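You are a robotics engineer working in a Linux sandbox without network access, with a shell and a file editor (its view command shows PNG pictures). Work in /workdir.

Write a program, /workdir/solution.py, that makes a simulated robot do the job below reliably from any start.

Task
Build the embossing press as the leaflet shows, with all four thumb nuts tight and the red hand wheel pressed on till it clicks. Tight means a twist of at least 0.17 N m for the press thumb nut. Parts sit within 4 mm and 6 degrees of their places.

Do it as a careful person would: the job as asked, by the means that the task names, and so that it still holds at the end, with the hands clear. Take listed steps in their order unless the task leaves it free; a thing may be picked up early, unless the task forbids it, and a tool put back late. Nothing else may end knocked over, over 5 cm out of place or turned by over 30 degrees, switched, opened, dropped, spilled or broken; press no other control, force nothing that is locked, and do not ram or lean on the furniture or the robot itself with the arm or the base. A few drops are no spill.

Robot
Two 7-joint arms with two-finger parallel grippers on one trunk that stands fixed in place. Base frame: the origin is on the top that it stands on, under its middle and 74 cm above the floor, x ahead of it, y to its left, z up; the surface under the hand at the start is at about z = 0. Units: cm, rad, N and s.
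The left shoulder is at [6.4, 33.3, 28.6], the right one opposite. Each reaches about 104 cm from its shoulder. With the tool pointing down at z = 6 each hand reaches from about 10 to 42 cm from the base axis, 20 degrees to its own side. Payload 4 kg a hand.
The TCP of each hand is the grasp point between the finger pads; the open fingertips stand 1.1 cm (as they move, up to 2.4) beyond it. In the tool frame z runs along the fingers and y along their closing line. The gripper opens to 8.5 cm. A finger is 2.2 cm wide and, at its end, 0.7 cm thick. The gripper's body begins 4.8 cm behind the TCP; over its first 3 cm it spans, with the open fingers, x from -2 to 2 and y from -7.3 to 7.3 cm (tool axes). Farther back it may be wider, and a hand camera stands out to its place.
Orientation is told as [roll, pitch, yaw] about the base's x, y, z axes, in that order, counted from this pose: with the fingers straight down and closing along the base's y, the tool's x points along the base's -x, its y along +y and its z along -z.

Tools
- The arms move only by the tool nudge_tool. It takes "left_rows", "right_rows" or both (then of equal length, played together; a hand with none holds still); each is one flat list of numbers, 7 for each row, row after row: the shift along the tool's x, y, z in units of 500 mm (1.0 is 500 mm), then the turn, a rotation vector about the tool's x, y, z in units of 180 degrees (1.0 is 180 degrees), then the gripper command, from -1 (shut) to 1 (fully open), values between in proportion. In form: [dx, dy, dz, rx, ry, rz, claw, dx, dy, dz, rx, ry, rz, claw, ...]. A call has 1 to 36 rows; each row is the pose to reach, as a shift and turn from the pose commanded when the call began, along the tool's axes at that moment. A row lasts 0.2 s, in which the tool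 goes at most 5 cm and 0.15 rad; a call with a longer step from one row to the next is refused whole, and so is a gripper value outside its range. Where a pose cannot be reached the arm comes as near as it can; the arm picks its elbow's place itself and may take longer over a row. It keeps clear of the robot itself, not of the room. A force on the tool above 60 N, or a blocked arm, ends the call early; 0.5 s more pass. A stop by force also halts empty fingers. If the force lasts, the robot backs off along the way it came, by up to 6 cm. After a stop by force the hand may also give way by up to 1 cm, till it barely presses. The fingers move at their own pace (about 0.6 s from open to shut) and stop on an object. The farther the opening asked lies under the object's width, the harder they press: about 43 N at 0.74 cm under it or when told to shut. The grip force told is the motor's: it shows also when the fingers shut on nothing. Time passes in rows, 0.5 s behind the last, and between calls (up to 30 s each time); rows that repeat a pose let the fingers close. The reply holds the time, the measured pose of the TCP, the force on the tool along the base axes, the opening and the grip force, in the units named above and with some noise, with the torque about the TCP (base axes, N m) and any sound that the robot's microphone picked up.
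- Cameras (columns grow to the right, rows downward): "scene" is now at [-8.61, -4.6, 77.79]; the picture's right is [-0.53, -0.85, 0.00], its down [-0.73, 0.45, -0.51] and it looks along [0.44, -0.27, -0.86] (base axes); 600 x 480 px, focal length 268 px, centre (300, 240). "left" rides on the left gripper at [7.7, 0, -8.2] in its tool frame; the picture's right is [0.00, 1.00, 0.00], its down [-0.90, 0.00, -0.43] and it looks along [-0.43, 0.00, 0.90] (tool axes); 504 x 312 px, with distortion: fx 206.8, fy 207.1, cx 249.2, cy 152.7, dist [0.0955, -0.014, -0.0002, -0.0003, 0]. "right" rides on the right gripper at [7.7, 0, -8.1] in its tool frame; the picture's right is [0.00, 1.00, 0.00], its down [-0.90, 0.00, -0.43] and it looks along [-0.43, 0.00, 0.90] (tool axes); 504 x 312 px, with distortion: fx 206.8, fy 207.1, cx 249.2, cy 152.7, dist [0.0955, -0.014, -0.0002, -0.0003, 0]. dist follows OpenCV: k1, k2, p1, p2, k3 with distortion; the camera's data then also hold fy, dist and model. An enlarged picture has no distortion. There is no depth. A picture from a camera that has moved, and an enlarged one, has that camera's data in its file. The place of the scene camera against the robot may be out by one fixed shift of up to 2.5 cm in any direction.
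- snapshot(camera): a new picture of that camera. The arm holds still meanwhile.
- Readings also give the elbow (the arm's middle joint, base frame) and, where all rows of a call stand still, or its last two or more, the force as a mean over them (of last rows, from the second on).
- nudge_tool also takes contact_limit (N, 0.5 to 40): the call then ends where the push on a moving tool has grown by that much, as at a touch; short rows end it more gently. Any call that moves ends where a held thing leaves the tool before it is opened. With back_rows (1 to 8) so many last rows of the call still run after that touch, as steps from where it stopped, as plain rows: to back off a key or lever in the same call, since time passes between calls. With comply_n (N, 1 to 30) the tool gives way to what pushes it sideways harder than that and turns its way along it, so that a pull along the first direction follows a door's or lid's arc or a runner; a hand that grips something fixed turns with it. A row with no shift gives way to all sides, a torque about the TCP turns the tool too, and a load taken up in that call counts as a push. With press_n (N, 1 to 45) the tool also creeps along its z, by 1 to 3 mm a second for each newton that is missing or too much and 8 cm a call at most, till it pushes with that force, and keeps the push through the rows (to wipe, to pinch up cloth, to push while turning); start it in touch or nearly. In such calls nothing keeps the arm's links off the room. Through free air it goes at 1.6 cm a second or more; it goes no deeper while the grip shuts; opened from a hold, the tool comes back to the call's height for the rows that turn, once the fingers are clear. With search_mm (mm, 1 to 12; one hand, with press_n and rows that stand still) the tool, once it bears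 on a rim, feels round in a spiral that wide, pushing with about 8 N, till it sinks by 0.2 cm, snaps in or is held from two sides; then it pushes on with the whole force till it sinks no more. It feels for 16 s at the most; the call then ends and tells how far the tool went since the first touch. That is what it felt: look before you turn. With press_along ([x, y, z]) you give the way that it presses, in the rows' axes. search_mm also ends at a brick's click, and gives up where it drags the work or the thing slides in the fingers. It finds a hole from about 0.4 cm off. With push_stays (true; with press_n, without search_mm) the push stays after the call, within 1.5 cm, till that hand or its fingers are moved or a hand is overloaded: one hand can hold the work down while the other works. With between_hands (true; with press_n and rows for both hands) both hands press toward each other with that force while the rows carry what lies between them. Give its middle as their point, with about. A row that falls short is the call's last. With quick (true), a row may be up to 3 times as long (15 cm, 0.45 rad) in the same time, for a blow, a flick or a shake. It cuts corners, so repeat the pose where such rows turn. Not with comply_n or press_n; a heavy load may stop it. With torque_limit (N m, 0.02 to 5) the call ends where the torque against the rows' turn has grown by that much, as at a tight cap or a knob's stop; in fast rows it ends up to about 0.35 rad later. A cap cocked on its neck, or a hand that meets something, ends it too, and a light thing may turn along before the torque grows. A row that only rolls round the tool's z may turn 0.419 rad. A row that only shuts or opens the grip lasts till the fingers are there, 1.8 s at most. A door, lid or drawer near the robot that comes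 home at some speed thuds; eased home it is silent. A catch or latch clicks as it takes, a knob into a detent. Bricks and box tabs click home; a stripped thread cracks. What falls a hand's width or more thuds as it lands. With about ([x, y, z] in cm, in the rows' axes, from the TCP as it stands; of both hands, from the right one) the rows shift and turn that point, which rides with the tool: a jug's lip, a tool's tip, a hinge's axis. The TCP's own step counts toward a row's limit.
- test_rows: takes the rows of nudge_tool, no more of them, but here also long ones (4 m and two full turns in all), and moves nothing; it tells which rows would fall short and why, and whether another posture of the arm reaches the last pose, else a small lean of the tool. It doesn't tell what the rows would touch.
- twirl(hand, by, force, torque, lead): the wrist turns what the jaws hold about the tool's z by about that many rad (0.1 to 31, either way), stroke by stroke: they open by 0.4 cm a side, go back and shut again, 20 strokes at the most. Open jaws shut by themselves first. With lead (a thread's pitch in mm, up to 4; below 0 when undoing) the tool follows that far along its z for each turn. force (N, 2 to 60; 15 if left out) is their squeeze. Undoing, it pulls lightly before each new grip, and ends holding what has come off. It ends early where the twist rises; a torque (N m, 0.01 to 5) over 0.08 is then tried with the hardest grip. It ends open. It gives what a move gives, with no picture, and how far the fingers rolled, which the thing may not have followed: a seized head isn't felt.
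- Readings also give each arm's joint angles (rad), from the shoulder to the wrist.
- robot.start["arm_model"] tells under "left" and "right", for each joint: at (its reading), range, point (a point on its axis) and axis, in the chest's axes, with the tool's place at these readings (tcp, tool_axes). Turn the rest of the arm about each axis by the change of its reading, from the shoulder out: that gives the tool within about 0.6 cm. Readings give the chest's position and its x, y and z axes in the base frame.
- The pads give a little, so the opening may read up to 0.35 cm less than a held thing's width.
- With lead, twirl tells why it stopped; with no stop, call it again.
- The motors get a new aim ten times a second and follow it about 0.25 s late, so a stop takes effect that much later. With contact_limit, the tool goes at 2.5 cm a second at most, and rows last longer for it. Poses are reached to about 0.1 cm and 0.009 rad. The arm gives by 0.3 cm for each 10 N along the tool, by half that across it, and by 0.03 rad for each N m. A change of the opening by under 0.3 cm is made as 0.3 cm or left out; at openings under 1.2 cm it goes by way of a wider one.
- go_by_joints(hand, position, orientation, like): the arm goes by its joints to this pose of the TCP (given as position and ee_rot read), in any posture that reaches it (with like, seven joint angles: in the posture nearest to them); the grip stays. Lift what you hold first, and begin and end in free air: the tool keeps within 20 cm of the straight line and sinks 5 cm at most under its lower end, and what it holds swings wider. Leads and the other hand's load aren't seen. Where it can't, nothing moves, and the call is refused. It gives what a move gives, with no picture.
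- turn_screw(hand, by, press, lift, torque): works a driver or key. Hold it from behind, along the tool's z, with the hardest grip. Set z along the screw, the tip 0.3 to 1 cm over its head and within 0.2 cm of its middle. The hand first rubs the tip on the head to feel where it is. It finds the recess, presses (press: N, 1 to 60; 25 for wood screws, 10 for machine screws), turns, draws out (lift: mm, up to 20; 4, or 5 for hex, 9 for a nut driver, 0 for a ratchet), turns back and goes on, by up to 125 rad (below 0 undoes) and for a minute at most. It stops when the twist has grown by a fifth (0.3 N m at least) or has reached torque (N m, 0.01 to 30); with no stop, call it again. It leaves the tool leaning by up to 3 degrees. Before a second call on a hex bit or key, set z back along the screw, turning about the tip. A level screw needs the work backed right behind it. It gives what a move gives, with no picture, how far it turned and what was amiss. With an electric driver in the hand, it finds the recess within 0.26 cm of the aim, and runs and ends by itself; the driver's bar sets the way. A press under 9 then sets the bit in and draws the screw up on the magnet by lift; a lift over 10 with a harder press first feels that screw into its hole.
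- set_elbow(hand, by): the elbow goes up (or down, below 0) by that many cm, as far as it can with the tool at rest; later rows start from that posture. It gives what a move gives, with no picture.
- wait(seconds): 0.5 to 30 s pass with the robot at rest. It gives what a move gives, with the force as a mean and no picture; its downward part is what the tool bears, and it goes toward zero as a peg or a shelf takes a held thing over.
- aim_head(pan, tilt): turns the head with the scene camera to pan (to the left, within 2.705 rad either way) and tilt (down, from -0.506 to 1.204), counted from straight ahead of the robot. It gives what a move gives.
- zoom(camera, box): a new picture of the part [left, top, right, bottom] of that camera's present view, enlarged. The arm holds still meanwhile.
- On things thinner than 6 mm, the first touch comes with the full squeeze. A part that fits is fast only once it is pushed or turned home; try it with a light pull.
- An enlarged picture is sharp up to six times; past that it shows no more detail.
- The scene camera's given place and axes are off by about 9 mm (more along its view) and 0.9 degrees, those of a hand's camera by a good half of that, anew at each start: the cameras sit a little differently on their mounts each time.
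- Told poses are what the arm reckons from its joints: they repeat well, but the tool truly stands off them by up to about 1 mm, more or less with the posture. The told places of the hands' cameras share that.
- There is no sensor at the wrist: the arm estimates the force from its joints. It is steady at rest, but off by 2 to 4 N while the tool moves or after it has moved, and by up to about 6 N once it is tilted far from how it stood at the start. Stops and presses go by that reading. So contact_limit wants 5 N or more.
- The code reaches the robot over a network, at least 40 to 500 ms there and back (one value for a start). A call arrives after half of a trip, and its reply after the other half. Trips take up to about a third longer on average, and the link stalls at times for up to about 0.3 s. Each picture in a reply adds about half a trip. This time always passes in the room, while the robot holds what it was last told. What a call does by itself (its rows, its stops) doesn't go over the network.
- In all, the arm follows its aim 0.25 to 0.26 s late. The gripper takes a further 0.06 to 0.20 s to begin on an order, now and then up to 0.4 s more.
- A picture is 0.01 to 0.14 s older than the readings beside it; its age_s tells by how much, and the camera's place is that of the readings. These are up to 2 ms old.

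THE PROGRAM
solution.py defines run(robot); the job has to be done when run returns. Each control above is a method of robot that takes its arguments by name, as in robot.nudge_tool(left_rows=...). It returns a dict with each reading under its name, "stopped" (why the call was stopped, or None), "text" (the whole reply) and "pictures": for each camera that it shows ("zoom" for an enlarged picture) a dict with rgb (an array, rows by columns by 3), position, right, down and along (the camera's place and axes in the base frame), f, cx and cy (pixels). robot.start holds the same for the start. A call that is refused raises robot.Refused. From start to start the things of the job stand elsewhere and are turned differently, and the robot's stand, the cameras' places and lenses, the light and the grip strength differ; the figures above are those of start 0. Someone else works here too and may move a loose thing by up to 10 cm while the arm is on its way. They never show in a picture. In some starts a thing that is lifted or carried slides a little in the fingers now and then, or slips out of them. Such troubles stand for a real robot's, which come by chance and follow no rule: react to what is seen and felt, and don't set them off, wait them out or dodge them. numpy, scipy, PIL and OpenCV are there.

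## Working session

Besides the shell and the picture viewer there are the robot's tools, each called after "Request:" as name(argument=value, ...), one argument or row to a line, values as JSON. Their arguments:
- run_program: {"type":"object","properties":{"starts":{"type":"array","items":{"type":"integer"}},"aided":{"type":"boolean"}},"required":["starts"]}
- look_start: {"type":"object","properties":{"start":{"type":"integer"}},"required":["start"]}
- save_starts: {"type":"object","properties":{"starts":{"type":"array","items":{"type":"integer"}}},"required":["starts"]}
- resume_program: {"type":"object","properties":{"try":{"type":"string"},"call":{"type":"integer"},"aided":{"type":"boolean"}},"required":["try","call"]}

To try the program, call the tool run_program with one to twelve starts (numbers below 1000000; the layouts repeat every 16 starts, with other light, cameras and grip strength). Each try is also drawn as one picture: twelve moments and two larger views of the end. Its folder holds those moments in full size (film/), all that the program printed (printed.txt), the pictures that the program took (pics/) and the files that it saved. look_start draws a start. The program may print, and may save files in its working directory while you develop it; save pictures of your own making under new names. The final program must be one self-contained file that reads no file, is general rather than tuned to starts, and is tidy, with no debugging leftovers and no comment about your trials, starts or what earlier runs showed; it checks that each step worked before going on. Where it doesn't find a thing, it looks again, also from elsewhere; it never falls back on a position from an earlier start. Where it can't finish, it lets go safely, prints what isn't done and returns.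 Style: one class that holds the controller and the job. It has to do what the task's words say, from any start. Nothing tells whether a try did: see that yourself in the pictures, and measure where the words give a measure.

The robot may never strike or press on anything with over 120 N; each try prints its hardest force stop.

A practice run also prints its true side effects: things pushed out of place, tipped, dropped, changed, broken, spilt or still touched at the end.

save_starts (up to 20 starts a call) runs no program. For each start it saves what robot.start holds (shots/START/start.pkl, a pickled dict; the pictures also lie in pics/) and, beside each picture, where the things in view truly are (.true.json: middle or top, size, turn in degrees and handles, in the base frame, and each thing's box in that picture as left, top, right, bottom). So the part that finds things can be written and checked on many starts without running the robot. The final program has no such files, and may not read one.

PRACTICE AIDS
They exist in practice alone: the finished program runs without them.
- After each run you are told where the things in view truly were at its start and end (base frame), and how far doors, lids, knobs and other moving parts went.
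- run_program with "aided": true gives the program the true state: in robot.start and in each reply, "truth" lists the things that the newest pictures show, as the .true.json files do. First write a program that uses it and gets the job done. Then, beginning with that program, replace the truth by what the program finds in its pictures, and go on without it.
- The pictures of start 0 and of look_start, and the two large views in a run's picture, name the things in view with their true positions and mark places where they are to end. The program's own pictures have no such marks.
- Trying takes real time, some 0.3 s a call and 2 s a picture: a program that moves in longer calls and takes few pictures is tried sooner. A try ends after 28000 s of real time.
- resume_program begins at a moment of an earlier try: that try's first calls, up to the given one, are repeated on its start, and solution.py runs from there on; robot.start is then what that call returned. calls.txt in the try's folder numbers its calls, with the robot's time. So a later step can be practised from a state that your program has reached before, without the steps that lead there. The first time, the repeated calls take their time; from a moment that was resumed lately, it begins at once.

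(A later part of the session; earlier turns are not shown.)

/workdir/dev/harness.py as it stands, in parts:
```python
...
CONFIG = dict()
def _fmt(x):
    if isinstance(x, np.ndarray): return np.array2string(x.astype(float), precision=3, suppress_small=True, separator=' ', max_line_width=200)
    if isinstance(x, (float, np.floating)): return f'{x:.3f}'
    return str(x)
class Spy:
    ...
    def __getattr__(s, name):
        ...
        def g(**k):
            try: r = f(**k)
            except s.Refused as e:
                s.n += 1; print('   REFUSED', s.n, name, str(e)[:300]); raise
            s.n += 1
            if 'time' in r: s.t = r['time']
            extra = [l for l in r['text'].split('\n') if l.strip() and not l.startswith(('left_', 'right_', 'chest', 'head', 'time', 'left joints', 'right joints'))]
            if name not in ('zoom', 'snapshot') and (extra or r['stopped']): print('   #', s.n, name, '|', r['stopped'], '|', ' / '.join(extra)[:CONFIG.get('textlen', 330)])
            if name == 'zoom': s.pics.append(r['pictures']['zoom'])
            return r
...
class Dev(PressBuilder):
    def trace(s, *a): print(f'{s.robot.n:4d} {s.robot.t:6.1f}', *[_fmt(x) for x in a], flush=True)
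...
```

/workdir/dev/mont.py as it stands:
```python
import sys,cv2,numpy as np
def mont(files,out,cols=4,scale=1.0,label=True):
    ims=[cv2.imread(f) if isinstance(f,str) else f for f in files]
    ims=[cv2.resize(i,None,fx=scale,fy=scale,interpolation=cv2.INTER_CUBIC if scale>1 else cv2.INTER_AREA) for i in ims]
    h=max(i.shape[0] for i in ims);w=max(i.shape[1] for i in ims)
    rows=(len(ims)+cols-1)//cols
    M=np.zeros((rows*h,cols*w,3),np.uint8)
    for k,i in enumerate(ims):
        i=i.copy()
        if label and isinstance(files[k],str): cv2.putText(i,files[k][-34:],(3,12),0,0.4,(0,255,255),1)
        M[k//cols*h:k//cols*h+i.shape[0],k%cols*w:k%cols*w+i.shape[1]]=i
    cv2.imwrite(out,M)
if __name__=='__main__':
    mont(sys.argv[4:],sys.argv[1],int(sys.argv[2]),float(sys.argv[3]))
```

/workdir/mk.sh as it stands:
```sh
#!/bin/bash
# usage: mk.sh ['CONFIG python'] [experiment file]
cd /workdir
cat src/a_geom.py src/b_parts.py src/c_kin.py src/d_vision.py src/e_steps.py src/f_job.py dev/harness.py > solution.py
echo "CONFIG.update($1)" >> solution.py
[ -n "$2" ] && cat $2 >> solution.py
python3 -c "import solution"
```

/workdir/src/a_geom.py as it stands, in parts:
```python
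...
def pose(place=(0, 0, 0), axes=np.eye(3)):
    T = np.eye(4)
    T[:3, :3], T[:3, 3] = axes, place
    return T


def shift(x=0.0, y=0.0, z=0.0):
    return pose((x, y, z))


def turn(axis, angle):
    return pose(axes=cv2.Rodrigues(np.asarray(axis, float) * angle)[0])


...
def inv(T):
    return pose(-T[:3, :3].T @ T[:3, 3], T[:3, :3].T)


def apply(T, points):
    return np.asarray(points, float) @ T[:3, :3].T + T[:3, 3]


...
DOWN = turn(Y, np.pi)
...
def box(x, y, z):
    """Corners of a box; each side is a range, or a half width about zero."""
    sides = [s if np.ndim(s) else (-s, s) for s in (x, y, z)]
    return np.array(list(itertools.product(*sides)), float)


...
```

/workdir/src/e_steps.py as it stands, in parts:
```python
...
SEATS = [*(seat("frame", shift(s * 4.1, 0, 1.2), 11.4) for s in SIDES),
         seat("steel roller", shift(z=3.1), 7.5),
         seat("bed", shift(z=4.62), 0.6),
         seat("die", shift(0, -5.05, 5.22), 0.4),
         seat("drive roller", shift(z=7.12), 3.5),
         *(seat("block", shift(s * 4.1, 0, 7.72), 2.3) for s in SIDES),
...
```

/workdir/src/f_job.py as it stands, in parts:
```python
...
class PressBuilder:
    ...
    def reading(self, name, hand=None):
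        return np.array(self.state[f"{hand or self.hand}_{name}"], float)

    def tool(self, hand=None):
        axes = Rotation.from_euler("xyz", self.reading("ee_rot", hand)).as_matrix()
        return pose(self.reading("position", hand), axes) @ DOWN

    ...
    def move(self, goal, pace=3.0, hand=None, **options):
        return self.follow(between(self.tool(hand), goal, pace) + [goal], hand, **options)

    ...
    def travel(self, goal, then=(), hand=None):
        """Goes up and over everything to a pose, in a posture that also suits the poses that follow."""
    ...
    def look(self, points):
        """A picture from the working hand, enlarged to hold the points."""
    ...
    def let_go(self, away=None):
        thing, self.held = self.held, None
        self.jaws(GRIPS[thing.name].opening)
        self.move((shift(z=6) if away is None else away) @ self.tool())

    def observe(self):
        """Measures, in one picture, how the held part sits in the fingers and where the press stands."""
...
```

Request:
run_program(
  starts=[1,4,10],
)

```text
start 1: the program ran to its end; ended at 146 s after 70 calls; force stops 0; side effects: none; picture: runs/008_start1/film.png
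truly, at the start (base frame, cm): embossing press base middle [24.5, -36.4, 6.3], turned 22.0 degrees; teal side frame middle [21.6, -72.8, 5.0], turned 91.0 degrees; orange pressure block middle [18.9, -59.8, 1.7], turned 91.0 degrees; teal side frame middle [21.5, -67.3, 5.0], turned 91.0 degrees; orange pressure block middle [24.4, -59.7, 1.7], turned 91.0 degrees; steel roller middle [31.0, -65.1, 2.4], turned 107.0 degrees; black drive roller middle [38.5, -64.9, 2.4], turned -99.0 degrees; white press bed middle [28.9, -16.5, 1.9], turned 89.0 degrees; brass star die middle [34.5, -9.3, 1.6], turned 89.0 degrees; teal top plate middle [14.9, -13.0, 2.1], turned 89.0 degrees; press thumb nut middle [13.6, -1.7, 1.3], turned 89.0 degrees; press thumb nut middle [19.4, -1.8, 1.3], turned 89.0 degrees; press thumb nut middle [25.2, -1.9, 1.3], turned 89.0 degrees; press thumb nut middle [31.0, -1.9, 1.3], turned 89.0 degrees; red hand wheel middle [26.0, -8.5, 1.7], turned 89.0 degrees; press bed tray middle [24.5, -9.7, 0.8], turned 89.0 degrees
truly, at the end (base frame, cm): embossing press base middle [29.1, -37.1, 6.3], turned 37.0 degrees; teal side frame middle [21.6, -72.8, 5.0], turned 91.0 degrees; orange pressure block middle [18.9, -59.8, 1.7], turned 91.0 degrees; teal side frame middle [21.5, -67.3, 5.0], turned 91.0 degrees; orange pressure block middle [24.4, -59.7, 1.7], turned 91.0 degrees; steel roller middle [31.0, -65.1, 2.4], turned 107.0 degrees; black drive roller middle [38.5, -64.9, 2.4], turned -99.0 degrees; white press bed middle [28.9, -16.5, 1.9], turned 89.0 degrees; brass star die middle [34.5, -9.3, 1.6], turned 89.0 degrees; teal top plate middle [14.9, -13.0, 2.1], turned 89.0 degrees; press thumb nut middle [13.6, -1.7, 1.3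], turned 89.0 degrees; press thumb nut middle [19.4, -1.8, 1.3], turned 89.0 degrees; press thumb nut middle [25.2, -1.9, 1.3], turned 89.0 degrees; press thumb nut middle [31.0, -1.9, 1.3], turned 89.0 degrees; red hand wheel middle [26.0, -8.5, 1.7], turned 89.0 degrees; press bed tray middle [24.5, -9.7, 0.8], turned 89.0 degrees
  25   49.2 calibrated [ 0.104  0.362 -0.013  0.     0.007  0.005] 0.001 26.875
  52  109.7 things [] [('base', 1.01), ('wheel', 1.73), ('top plate', 1.12), ('frame', 1.1), ('frame', 1.03), ('block', 1.02), ('block', 1.01), ('bed', 1.0), ('nut', 1.22), ('steel roller', 0.9), ('die', 0.89), ('nut', 1.12), ('nut', 1.1), ('nut', 0.95), ('drive roller', 0.97)]
  52  109.7 === checkpoint surveyed cpu 20
  52  109.7 station [ 35.455 -39.345   0.   ] 14.116 0.000 30.141
  52  109.7 plan base inf
  52  109.7 plan base 4.955
  52  109.7 slide -2.174 0.600
  52  109.7 plan base 4.955
  55  117.8 recheck base 0.781 [ 0.024  0.027  0.     0.    -0.     0.001]
  63  132.1 grip None 6.59 [ 0.071 -0.042  0.019 -0.005 -0.001  0.005]
   # 64 nudge_tool | stopped in row 8 (right hand): the held thing left the tool; the commanded pose is now the measured one | stopped in row 8 (right hand): the held thing left the tool; the commanded pose is now the measured one
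  64  134.5 slid stopped in row 8 (right hand): the held thing left the tool; the commanded pose is now the measured one [-3.916 -3.699  0.255 -0.009  0.008  0.899] [-0.8 -7.5  3.1]
  66  138.1 plan base 2.732
  66  138.1 slide -1.768 1
  66  138.1 plan base 2.732
  70  146.0 recheck base 0.173 [-0.043 -0.371  0.     0.    -0.     0.148]
Traceback (most recent call last):
  File "solution.py", line 1214, in run
    try: (globals().get('experiment') or Dev.build)(b)
         ~~~~~~~~~~~~~~~~~~~~~~~~~~~~~~~~~~~~~~~~~~^^^
  File "solution.py", line 1141, in build
    self.prepare()
    ~~~~~~~~~~~~^^
  File "solution.py", line 1136, in prepare
    self.slide_base(self.choose_station(wide))
    ~~~~~~~~~~~~~~~^^^^^^^^^^^^^^^^^^^^^^^^^^^
  File "solution.py", line 1109, in slide_base
    raise RuntimeError("no grip on the base")
RuntimeError: no grip on the base
  70  146.0 === checkpoint end cpu 21

start 4: the program ran to its end; ended at 229 s after 96 calls; force stops 0; side effects: ep side0 is still touched; picture: runs/008_start4/film.png
truly, at the start (base frame, cm): embossing press base middle [43.8, 25.0, 6.3], turned 83.0 degrees; teal side frame middle [12.5, 5.1, 5.0], turned 42.0 degrees; orange pressure block middle [20.5, 15.6, 1.7], turned 42.0 degrees; teal side frame middle [16.6, 8.7, 5.0], turned 42.0 degrees; orange pressure block middle [24.2, 11.5, 1.7], turned 42.0 degrees; steel roller middle [24.4, 3.0, 2.4], turned 57.0 degrees; black drive roller middle [29.4, -2.6, 2.4], turned -148.0 degrees; white press bed middle [61.3, 37.9, 1.9], turned 47.0 degrees; brass star die middle [70.3, 39.5, 1.6], turned 47.0 degrees; teal top plate middle [53.2, 49.8, 2.1], turned 47.0 degrees; press thumb nut middle [59.8, 59.1, 1.3], turned 47.0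 degrees; press thumb nut middle [64.1, 55.2, 1.3], turned 47.0 degrees; press thumb nut middle [68.3, 51.2, 1.3], turned 47.0 degrees; press thumb nut middle [72.6, 47.3, 1.3], turned 47.0 degrees; red hand wheel middle [64.5, 45.8, 1.7], turned 47.0 degrees; roller handle middle [43.9, 56.6, 2.5], turned 45.0 degrees
truly, at the end (base frame, cm): embossing press base middle [43.8, 25.0, 6.3], turned 83.0 degrees; teal side frame middle [44.4, 29.1, 14.9], turned -97.0 degrees; orange pressure block middle [20.5, 15.6, 1.7], turned 42.0 degrees; teal side frame middle [43.3, 21.0, 5.8], turned -98.0 degrees; orange pressure block middle [24.2, 11.5, 1.7], turned 42.0 degrees; steel roller middle [24.4, 3.0, 2.4], turned 128.0 degrees; black drive roller middle [29.4, -2.6, 2.4], turned -174.0 degrees; white press bed middle [61.3, 37.9, 1.9], turned 47.0 degrees; teal top plate middle [53.2, 49.8, 2.1], turned 47.0 degrees; press thumb nut middle [59.8, 59.1, 1.3], turned 47.0 degrees; press thumb nut middle [64.1, 55.2, 1.3], turned 47.0 degrees; press thumb nut middle [68.3, 51.2, 1.3], turned 47.0 degrees; press thumb nut middle [72.6, 47.3, 1.3], turned 47.0 degrees; red hand wheel middle [64.5, 45.8, 1.7], turned 47.0 degrees; press bed tray middle [62.6, 45.9, 0.8], turned 47.0 degrees; roller handle middle [43.9, 56.6, 2.5], turned 45.0 degrees
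  24   68.5 calibrated [ 0.033  0.355 -0.496  0.005  0.004  0.005] 0.000 27.218
  33   88.1 things [] [('base', 1.05), ('wheel', 1.77), ('top plate', 1.12), ('block', 1.08), ('frame', 1.06), ('block', 1.04), ('frame', 0.99), ('bed', 0.98), ('nut', 1.21), ('nut', 1.2), ('drive roller', 0.87), ('die', 0.86), ('nut', 1.15), ('steel roller', 0.83), ('nut', 1.12)]
  33   88.1 === checkpoint surveyed cpu 16
  33   88.1 station [43.852 25.009  0.   ] 16.985 0.000 38.707
  51  133.6 calibrated [ 0.032  0.356 -0.503  0.005  0.004  0.005] 0.000 26.599
  51  133.6 === checkpoint frame cpu 19
  51  133.6 plan frame 0.440
  54  143.5 recheck frame 0.645 [-0.016 -0.019 -0.    -0.     0.     0.006]
  62  156.1 grip None 7.21 [ 0.059  0.012  0.029  0.002 -0.006  0.005]
  67  172.2 observe 0.847 [-0.101 -0.019  0.072 -0.001  0.003  0.001] 0.830 [ 0.014  0.016 -0.018  0.    -0.    -0.   ]
  71  179.8 entered None 9.948 [ 0.7 -0.2 -0.9]
  72  186.7 lowered None 0.118 [-1.3  1.   9.4]
  74  189.9 === checkpoint frame cpu 21
  74  189.9 plan frame 0.199
  78  196.8 recheck frame 0.878 [-0.093  0.009 -0.    -0.    -0.     0.004]
  86  209.0 grip None 7.21 [-0.05  -0.018  0.007  0.003  0.001 -0.009]
  91  220.2 observe 0.843 [-0.14  -0.044  0.11  -0.     0.003  0.001] 0.856 [-0.093 -0.012  0.003  0.     0.     0.003]
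  95  227.6 entered None 9.926 [ 1.7 -0.4 -2.3]
   # 96 nudge_tool | stopped in row 5 (left hand): the force on the tool changed by as much as was asked; the commanded pose now lies on the row's line, as far along as the tool got | stopped in row 5 (left hand): the force on the tool changed by as much as was asked; the commanded pose now lies on the row's line, as far along as the tool got
  96  229.3 lowered stopped in row 5 (left hand): the force on the tool changed by as much as was asked; the commanded pose now lies on the row's line, as far along as the tool got 9.246 [ 0.8  0.  -1.6]
Traceback (most recent call last):
  File "solution.py", line 1214, in run
    try: (globals().get('experiment') or Dev.build)(b)
         ~~~~~~~~~~~~~~~~~~~~~~~~~~~~~~~~~~~~~~~~~~^^^
  File "solution.py", line 1144, in build
    self.fit_part(self.todo[0])
    ~~~~~~~~~~~~~^^^^^^^^^^^^^^
  File "solution.py", line 1060, in fit_part
    raise RuntimeError(f"the {name} did not go home")
RuntimeError: the frame did not go home
  96  229.3 === checkpoint end cpu 22

start 10: the program ran to its end; ended at 220 s after 107 calls; force stops 0; side effects: ep side1 is still touched; picture: runs/008_start10/film.png
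truly, at the start (base frame, cm): embossing press base middle [19.7, -40.4, 6.3], turned 0.0 degrees; teal side frame middle [21.5, -73.9, 5.0], turned 86.0 degrees; orange pressure block middle [19.8, -60.8, 1.7], turned 86.0 degrees; teal side frame middle [21.8, -68.4, 5.0], turned 86.0 degrees; orange pressure block middle [25.3, -61.1, 1.7], turned 86.0 degrees; steel roller middle [31.4, -67.0, 2.4], turned 102.0 degrees; black drive roller middle [38.9, -67.4, 2.4], turned -103.0 degrees; white press bed middle [31.5, -20.6, 1.9], turned 85.0 degrees; brass star die middle [37.6, -13.8, 1.6], turned 85.0 degrees; teal top plate middle [17.8, -16.1, 2.1], turned 85.0 degrees; press thumb nut middle [17.3, -4.7, 1.3], turned 85.0 degrees; press thumb nut middle [23.1, -5.2, 1.3], turned 85.0 degrees; press thumb nut middle [28.9, -5.7, 1.3], turned 85.0 degrees; press thumb nut middle [34.7, -6.2, 1.3], turned 85.0 degrees; red hand wheel middle [29.2, -12.4, 1.7], turned 85.0 degrees; press bed tray middle [27.6, -13.4, 0.8], turned 85.0 degrees
truly, at the end (base frame, cm): embossing press base middle [34.0, -43.5, 6.3], turned -70.0 degrees; teal side frame middle [21.5, -73.9, 5.0], turned 86.0 degrees; orange pressure block middle [19.8, -60.8, 1.7], turned 86.0 degrees; teal side frame middle [36.8, -39.4, 16.9], turned -104.0 degrees; orange pressure block middle [25.3, -61.1, 1.7], turned 86.0 degrees; steel roller middle [31.4, -67.0, 2.4], turned 136.0 degrees; black drive roller middle [38.9, -67.4, 2.4], turned -148.0 degrees; white press bed middle [31.5, -20.6, 1.9], turned 85.0 degrees; brass star die middle [37.6, -13.8, 1.6], turned 85.0 degrees; teal top plate middle [17.8, -16.1, 2.1], turned 85.0 degrees; press thumb nut middle [17.3, -4.7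, 1.3], turned 85.0 degrees; press thumb nut middle [23.1, -5.2, 1.3], turned 85.0 degrees; press thumb nut middle [28.9, -5.7, 1.3], turned 85.0 degrees; press thumb nut middle [34.7, -6.2, 1.3], turned 85.0 degrees; red hand wheel middle [29.2, -12.4, 1.7], turned 85.0 degrees; press bed tray middle [27.6, -13.4, 0.8], turned 85.0 degrees
ive roller', 0.85)]
  39   82.2 === checkpoint surveyed cpu 17
  39   82.2 station [ 34.727 -42.373   0.   ] 14.000 0.000 30.243
  39   82.2 plan base inf
  39   82.2 plan base inf
  39   82.2 plan base 1.747
  39   82.2 slide -1.886 0.300
  39   82.2 plan base 1.747
  42   87.6 recheck base 0.628 [-0.007  0.157  0.     0.    -0.     0.   ]
  50  102.2 grip None 6.61 [-0.005  0.022  0.041 -0.003  0.001  0.   ]
  51  107.6 slid None [-0.103  0.048 -0.07   0.    -0.006  0.014] [-2.7  1.4 -1. ]
  53  110.6 plan base 0.058
  53  110.6 slide -1.334 1
  53  110.6 plan base 0.058
  57  119.2 recheck base 0.721 [-0.831 -0.121 -0.    -0.    -0.     0.163]
  65  133.7 grip None 6.61 [-0.011 -0.015 -0.009 -0.001 -0.002 -0.002]
   # 66 nudge_tool | stopped in row 26 (right hand): the held thing left the tool; the commanded pose is now the measured one | stopped in row 26 (right hand): the held thing left the tool; the commanded pose is now the measured one
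  66  139.8 slid stopped in row 26 (right hand): the held thing left the tool; the commanded pose is now the measured one [ 0.655  1.285  0.489  0.014 -0.007  0.07 ] [ 4.  -5.   3.4]
  87  187.8 === checkpoint frame cpu 24
  87  187.8 plan frame 0.000
  90  192.0 recheck frame 0.820 [-0.006 -0.008 -0.     0.    -0.    -0.005]
  98  203.8 grip None 7.19 [ 0.064 -0.056  0.029  0.002 -0.    -0.008]
 103  214.4 observe 0.884 [-0.04  -0.087  0.067 -0.002  0.005 -0.001] 0.236 [ 0.024  0.093 -0.002  0.     0.    -0.005]
   # 107 nudge_tool | stopped in row 7 (right hand): the force on the tool changed by as much as was asked; the commanded pose now lies on the row's line, as far along as the tool got | stopped in row 7 (right hand): the force on the tool changed by as much as was asked; the commanded pose now lies on the row's line, as far along as the tool got
 107  220.2 entered stopped in row 7 (right hand): the force on the tool changed by as much as was asked; the commanded pose now lies on the row's line, as far along as the tool got 11.315 [-0.2  1.4  1. ]
Traceback (most recent call last):
  File "solution.py", line 1214, in run
    try: (globals().get('experiment') or Dev.build)(b)
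         ~~~~~~~~~~~~~~~~~~~~~~~~~~~~~~~~~~~~~~~~~~^^^
  File "solution.py", line 1144, in build
    self.fit_part(self.todo[0])
    ~~~~~~~~~~~~~^^^^^^^^^^^^^^
  File "solution.py", line 1060, in fit_part
    raise RuntimeError(f"the {name} did not go home")
RuntimeError: the frame did not go home
 107  220.2 === checkpoint end cpu 25
```

```bash
cd /workdir; python3 dev/mont.py dev/m.png 2 0.8 runs/008_start1/fit_0055.jpg runs/008_start1/fit_0070.jpg runs/008_start10/fit_0057.jpg runs/008_start10/fit_0103.jpg runs/008_start4/fit_0067.jpg runs/008_start4/fit_0091.jpg; sed -n 55,70p runs/008_start1/calls.txt; head -3 runs/008_start10/printed.txt
```

```text
55 117.9 s zoom
56 119.4 s nudge_tool
57 120.4 s nudge_tool
58 121.4 s nudge_tool
59 127.5 s nudge_tool
60 128.5 s nudge_tool
61 129.5 s nudge_tool
62 130.5 s nudge_tool
63 132.1 s nudge_tool
64 134.5 s nudge_tool
65 136.3 s nudge_tool
66 138.1 s nudge_tool
67 139.3 s nudge_tool
68 145.1 s go_by_joints
69 146.0 s nudge_tool
70 146.2 s zoom
  24   49.6 calibrated [ 0.202  0.237  0.174  0.002  0.001 -0.   ] 0.001 15.730
  39   82.2 things [] [('base', 1.04), ('wheel', 1.75), ('die', 1.14), ('top plate', 1.1), ('block', 1.04), ('bed', 1.02), ('block', 1.01), ('frame', 1.0), ('steel roller', 1.0), ('frame', 0.99), ('nut', 1.23), ('nut', 1.12), ('nut', 1.1), ('nut', 1.09), ('drive roller', 0.85)]
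  39   82.2 === checkpoint surveyed cpu 17
```

View /workdir/dev/m.png

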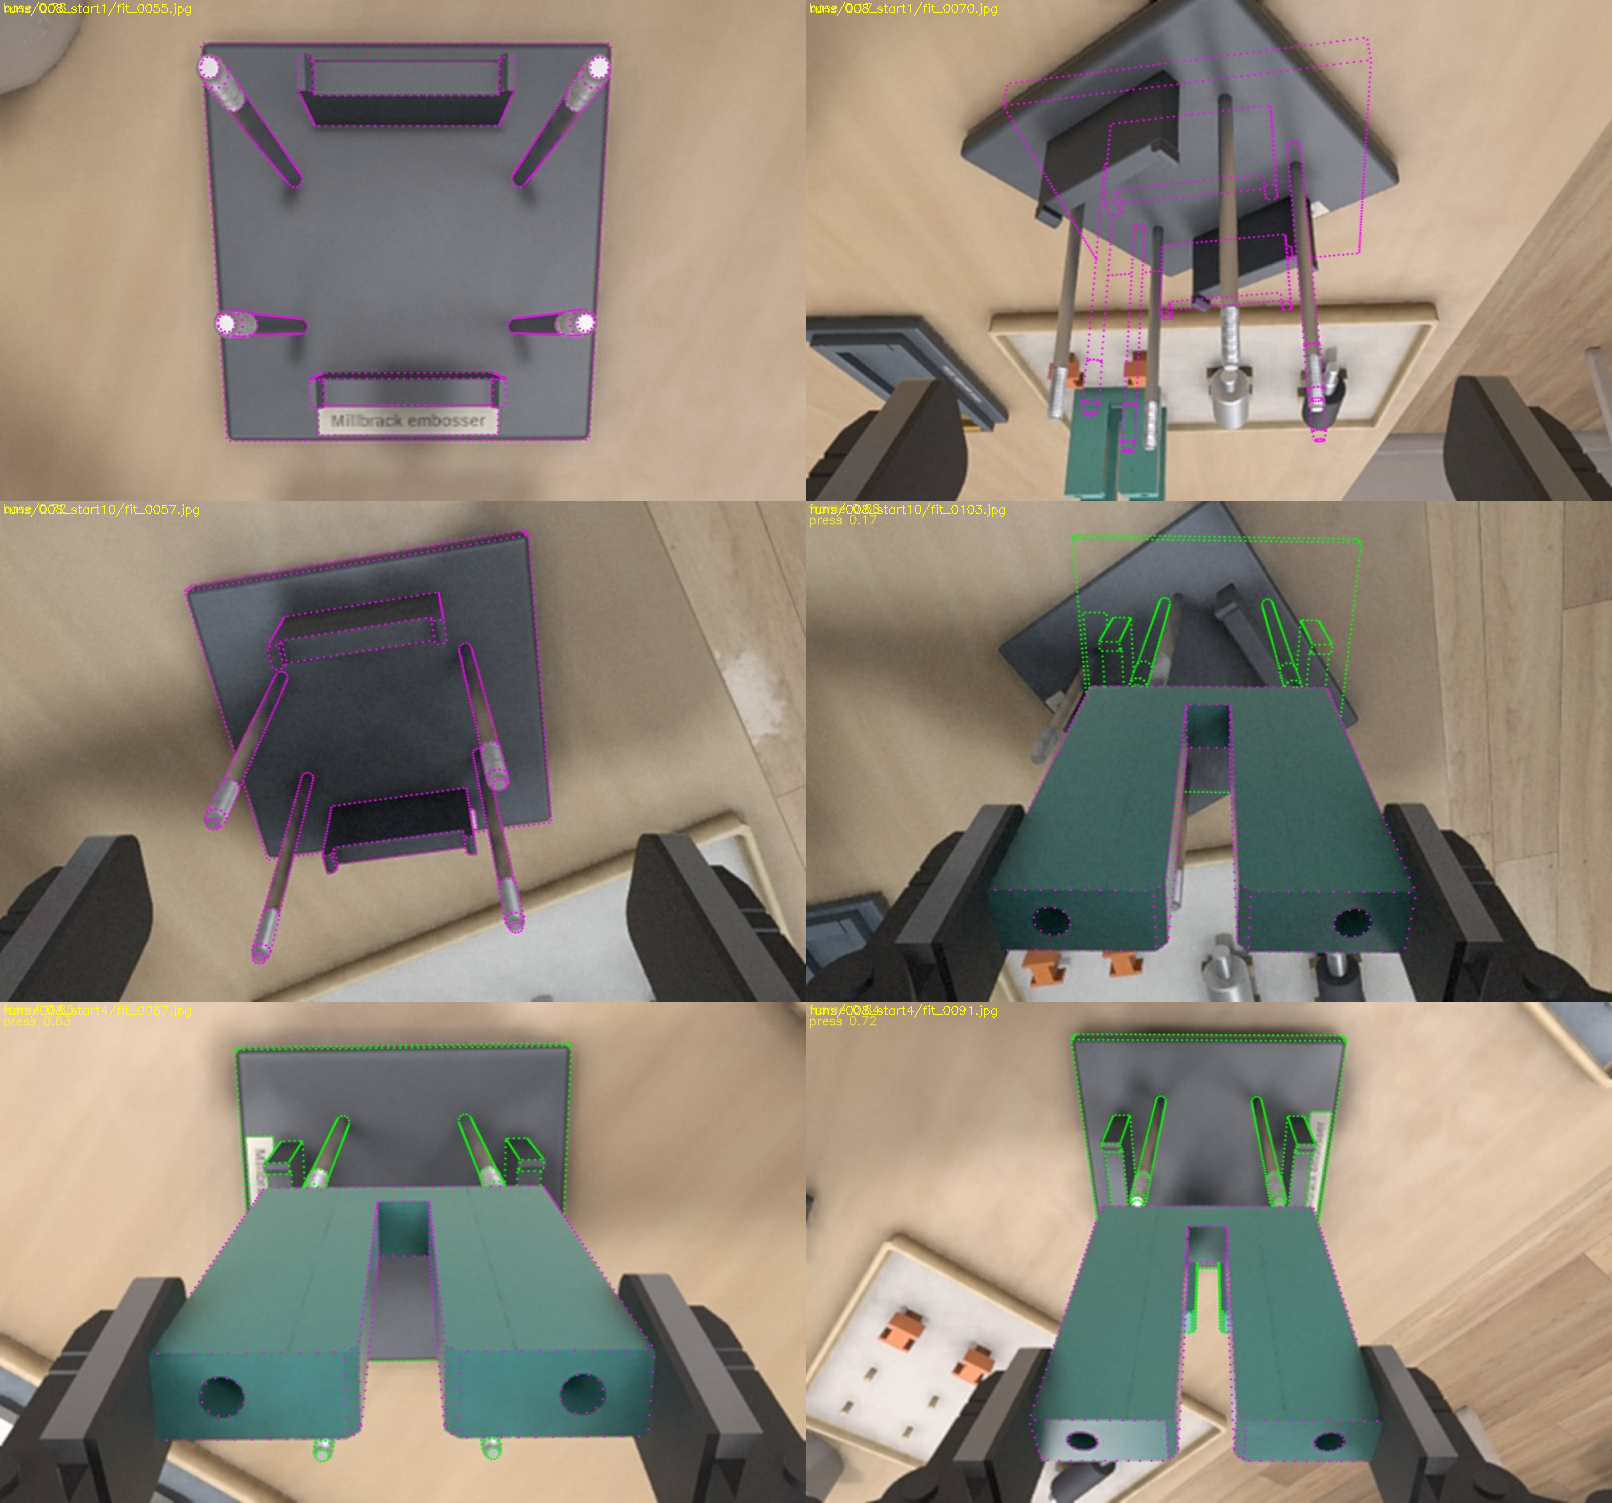

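```bash
cd /workdir; python3 - <<'E'
s=open('dev/harness.py').read()
s=s.replace("""            if name not in ('zoom', 'snapshot') and (extra or r['stopped']): print('   #', s.n, name, '|', r['stopped'], '|', ' / '.join(extra)[:CONFIG.get('textlen', 330)])""",
"""            if name not in ('zoom', 'snapshot') and (extra or r['stopped']): print('   #', s.n, name, '|', short(' / '.join(extra) or r['stopped'])[:CONFIG.get('textlen', 330)])""")
s=s.replace("def _fmt(x):","""def short(t):
    for a, b in (("the force on the tool changed by as much as was asked", "CONTACT"), ("; the commanded pose now lies on the row's line, as far along as the tool got", ""), ("; the commanded pose is now the measured one", ""), ("stopped in ", ""), (" (left hand)", ""), (" (right hand)", "")): t = t.replace(a, b)
    return t
def _fmt(x):
    if isinstance(x, str): return short(x)""")
open('dev/harness.py','w').write(s)
E
cat > dev/x1.py <<'E'
def experiment(b):
    place=inv(b.press.pose)@b.press.pose@SEATS[1].pose
    def h(): return (b.tool()@b.held.in_hand)[2,3]-1.2
    b.trace('now',h(),b.reading('wrist_force'),b.reading('ft_torque'))
    for i in range(8):
        st=b.move(shift(z=-0.15)@b.tool(),pace=0.1); b.trace('down',st,h(),b.reading('wrist_force'),b.reading('ft_torque'),b.tool()[:2,3])
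        if b.reading('wrist_force')[2]>20: break
    b.observe()
E
./mk.sh "resume='/workdir/runs/008_start4/state_0096.pkl'" dev/x1.py
```

```text
(no output)
```

Request:
resume_program(
  try="008_start4",
  call=96,
)

```text
start 4: the program ran to its end; ended at 240 s after 9 calls; force stops 0; side effects: ep side0 is still touched; picture: runs/009_start4/film.png
truly, at the start (base frame, cm): embossing press base middle [43.8, 25.0, 6.3], turned 83.0 degrees; teal side frame middle [12.5, 5.1, 5.0], turned 42.0 degrees; orange pressure block middle [20.5, 15.6, 1.7], turned 42.0 degrees; teal side frame middle [16.6, 8.7, 5.0], turned 42.0 degrees; orange pressure block middle [24.2, 11.5, 1.7], turned 42.0 degrees; steel roller middle [24.4, 3.0, 2.4], turned 57.0 degrees; black drive roller middle [29.4, -2.6, 2.4], turned -148.0 degrees; white press bed middle [61.3, 37.9, 1.9], turned 47.0 degrees; brass star die middle [70.3, 39.5, 1.6], turned 47.0 degrees; teal top plate middle [53.2, 49.8, 2.1], turned 47.0 degrees; press thumb nut middle [59.8, 59.1, 1.3], turned 47.0 degrees; press thumb nut middle [64.1, 55.2, 1.3], turned 47.0 degrees; press thumb nut middle [68.3, 51.2, 1.3], turned 47.0 degrees; press thumb nut middle [72.6, 47.3, 1.3], turned 47.0 degrees; red hand wheel middle [64.5, 45.8, 1.7], turned 47.0 degrees; roller handle middle [43.9, 56.6, 2.5], turned 45.0 degrees
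truly, at the end (base frame, cm): embossing press base middle [43.8, 25.0, 6.3], turned 83.0 degrees; teal side frame middle [44.4, 29.1, 13.7], turned -97.0 degrees; orange pressure block middle [20.5, 15.6, 1.7], turned 42.0 degrees; teal side frame middle [43.3, 21.0, 5.8], turned -98.0 degrees; orange pressure block middle [24.2, 11.5, 1.7], turned 42.0 degrees; steel roller middle [24.4, 3.0, 2.4], turned 128.0 degrees; black drive roller middle [29.4, -2.6, 2.4], turned -174.0 degrees; white press bed middle [61.3, 37.9, 1.9], turned 47.0 degrees; teal top plate middle [53.2, 49.8, 2.1], turned 47.0 degrees; press thumb nut middle [59.8, 59.1, 1.3], turned 47.0 degrees; press thumb nut middle [64.1, 55.2, 1.3], turned 47.0 degrees; press thumb nut middle [68.3, 51.2, 1.3], turned 47.0 degrees; press thumb nut middle [72.6, 47.3, 1.3], turned 47.0 degrees; red hand wheel middle [64.5, 45.8, 1.7], turned 47.0 degrees; press bed tray middle [62.6, 45.9, 0.8], turned 47.0 degrees; roller handle middle [43.9, 56.6, 2.5], turned 45.0 degrees
  96    0.0 now 9.231 [ 0.8  0.  -1.6] [0.14 0.16 0.21]
  97  230.6 down None 9.110 [ 0.5  1.5 -2.7] [-0.08  0.13  0.39] [44.46 29.16]
  98  231.9 down None 8.970 [ 0.9  0.7 -2.7] [0.07 0.21 0.34] [44.48 29.19]
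  99  233.2 down None 8.810 [ 1.   0.4 -2.2] [0.13 0.15 0.3 ] [44.49 29.17]
 100  234.4 down None 8.680 [ 0.7 -0.2 -2.9] [0.12 0.05 0.36] [44.46 29.2 ]
 101  235.7 down None 8.470 [ 1.4 -0.2 -3.2] [0.11 0.1  0.34] [44.49 29.2 ]
 102  237.0 down None 8.300 [ 1.3 -0.3 -1.9] [0.22 0.18 0.33] [44.47 29.18]
 103  238.3 down None 8.150 [ 1.1  0.1 -1.1] [0.2  0.18 0.26] [44.47 29.18]
 104  239.6 down None 7.990 [ 1.3  0.1 -2.2] [0.2  0.17 0.25] [44.48 29.17]
 105  239.6 observe 0.874 [-0.02   0.    -0.038  0.005  0.005 -0.003] 0.867 [-0.043  0.013  0.007  0.     0.     0.001]
 105  239.6 === checkpoint end cpu 2
```

```bash
cd /workdir; cat > dev/x1.py <<'E'
def experiment(b):
    def h(): return (b.tool()@b.held.in_hand)[2,3]-1.2
    st=b.move(shift(z=-(h()-0.6))@b.tool(),pace=0.35,contact_limit=12); b.trace('down',st,h(),b.reading('wrist_force'),b.reading('ft_torque'),b.tool()[:2,3])
    for i in range(12):
        st=b.move(shift(z=-0.15)@b.tool(),pace=0.1); b.trace('down',st,h(),b.reading('wrist_force'),b.reading('ft_torque'),b.tool()[:2,3])
        if b.reading('wrist_force')[2]>22: break
    b.let_go()
    P=b.press.pose
    for yaw in (np.pi/2,-np.pi/2,0,np.pi):
        for tgt in ((4.1,0,1.2),):
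            R=(P@turn(Z,yaw)@turn(Y,-0.5)@DOWN)[:3,:3]; eye=b.optics.mount
            T=pose(apply(P,tgt)-R@(eye[:3,3]+26*eye[:3,2]),R)
            try: b.travel(T); b.look(apply(P,box((3,5.2),4,(0.5,2.5))))
            except RuntimeError: print('no',yaw)
E
./mk.sh "resume='/workdir/runs/008_start4/state_0096.pkl',keep=True" dev/x1.py
```

```text
(no output)
```

Request:
resume_program(
  try="008_start4",
  call=96,
)

```text
start 4: the program ran to its end; ended at 276 s after 27 calls; force stops 0; side effects: none; picture: runs/010_start4/film.png
truly, at the start (base frame, cm): embossing press base middle [43.8, 25.0, 6.3], turned 83.0 degrees; teal side frame middle [12.5, 5.1, 5.0], turned 42.0 degrees; orange pressure block middle [20.5, 15.6, 1.7], turned 42.0 degrees; teal side frame middle [16.6, 8.7, 5.0], turned 42.0 degrees; orange pressure block middle [24.2, 11.5, 1.7], turned 42.0 degrees; steel roller middle [24.4, 3.0, 2.4], turned 57.0 degrees; black drive roller middle [29.4, -2.6, 2.4], turned -148.0 degrees; white press bed middle [61.3, 37.9, 1.9], turned 47.0 degrees; brass star die middle [70.3, 39.5, 1.6], turned 47.0 degrees; teal top plate middle [53.2, 49.8, 2.1], turned 47.0 degrees; press thumb nut middle [59.8, 59.1, 1.3], turned 47.0 degrees; press thumb nut middle [64.1, 55.2, 1.3], turned 47.0 degrees; press thumb nut middle [68.3, 51.2, 1.3], turned 47.0 degrees; press thumb nut middle [72.6, 47.3, 1.3], turned 47.0 degrees; red hand wheel middle [64.5, 45.8, 1.7], turned 47.0 degrees; roller handle middle [43.9, 56.6, 2.5], turned 45.0 degrees
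truly, at the end (base frame, cm): embossing press base middle [43.8, 25.0, 6.3], turned 83.0 degrees; teal side frame middle [44.4, 29.1, 5.8], turned -97.0 degrees; orange pressure block middle [20.5, 15.6, 1.7], turned 42.0 degrees; teal side frame middle [43.4, 21.0, 5.8], turned -98.0 degrees; orange pressure block middle [24.2, 11.5, 1.7], turned 42.0 degrees; steel roller middle [24.4, 3.0, 2.4], turned 128.0 degrees; black drive roller middle [29.4, -2.6, 2.4], turned -174.0 degrees; white press bed middle [61.3, 37.9, 1.9], turned 47.0 degrees; brass star die middle [70.3, 39.5, 1.6], turned 47.0 degrees; teal top plate middle [53.2, 49.8, 2.1], turned 47.0 degrees; red hand wheel middle [64.5, 45.8, 1.7], turned 47.0 degrees; roller handle middle [43.9, 56.6, 2.5], turned 45.0 degrees; press bed tray middle [62.6, 45.9, 0.8], turned 47.0 degrees; embossing press leaflet middle [23.5, 56.2, 13.3], turned 46.0 degrees; iron type holder middle [8.5, 21.2, 1.1], turned 45.0 degrees; press roller tray middle [23.7, 3.7, 0.9], turned 42.0 degrees
  97  235.2 down None 0.600 [-1.7  1.1 -0.4] [0.04 0.39 0.2 ] [44.42 29.2 ]
  98  236.5 down None 0.480 [-2.5  1.7 -0.8] [-0.06  0.3   0.3 ] [44.42 29.23]
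  99  237.8 down None 0.320 [-2.3  1.6 -1.2] [-0.08  0.29  0.26] [44.42 29.21]
 100  239.1 down None 0.220 [-1.7  0.7 -2. ] [-0.13  0.23  0.26] [44.42 29.25]
 101  240.4 down None 0.100 [-1.6  0.8 -1.5] [-0.22  0.29  0.26] [44.44 29.21]
 102  241.7 down None 0.090 [-3.2  1.   3.3] [-0.22  0.23  0.28] [44.44 29.22]
 103  243.0 down None 0.091 [-3.8  1.   5.6] [-0.24  0.19  0.27] [44.44 29.22]
 104  244.3 down None 0.081 [-5.2  1.2  9.9] [-0.25  0.16  0.27] [44.44 29.23]
 105  245.6 down None 0.061 [-3.8  1.6 12.1] [-0.29  0.33  0.22] [44.45 29.23]
 106  246.9 down None 0.050 [-4.1  2.  15.8] [-0.34  0.42  0.25] [44.45 29.22]
 107  248.1 down None 0.050 [-4.7  2.  18.6] [-0.33  0.54  0.25] [44.46 29.23]
 108  249.4 down None -0.060 [-4.8  3.  19.5] [-0.17  0.59  0.14] [44.47 29.22]
 109  250.7 down None -0.380 [-4.6  0.3 17.8] [0.05 0.48 0.1 ] [44.44 29.22]
no -1.5707963267948966
 123  276.1 === checkpoint end cpu 1
```

```bash
cd /workdir; python3 dev/mont.py dev/m.png 2 1.6 runs/010_start4/pics/*zoom.png
```

```text
(no output)
```

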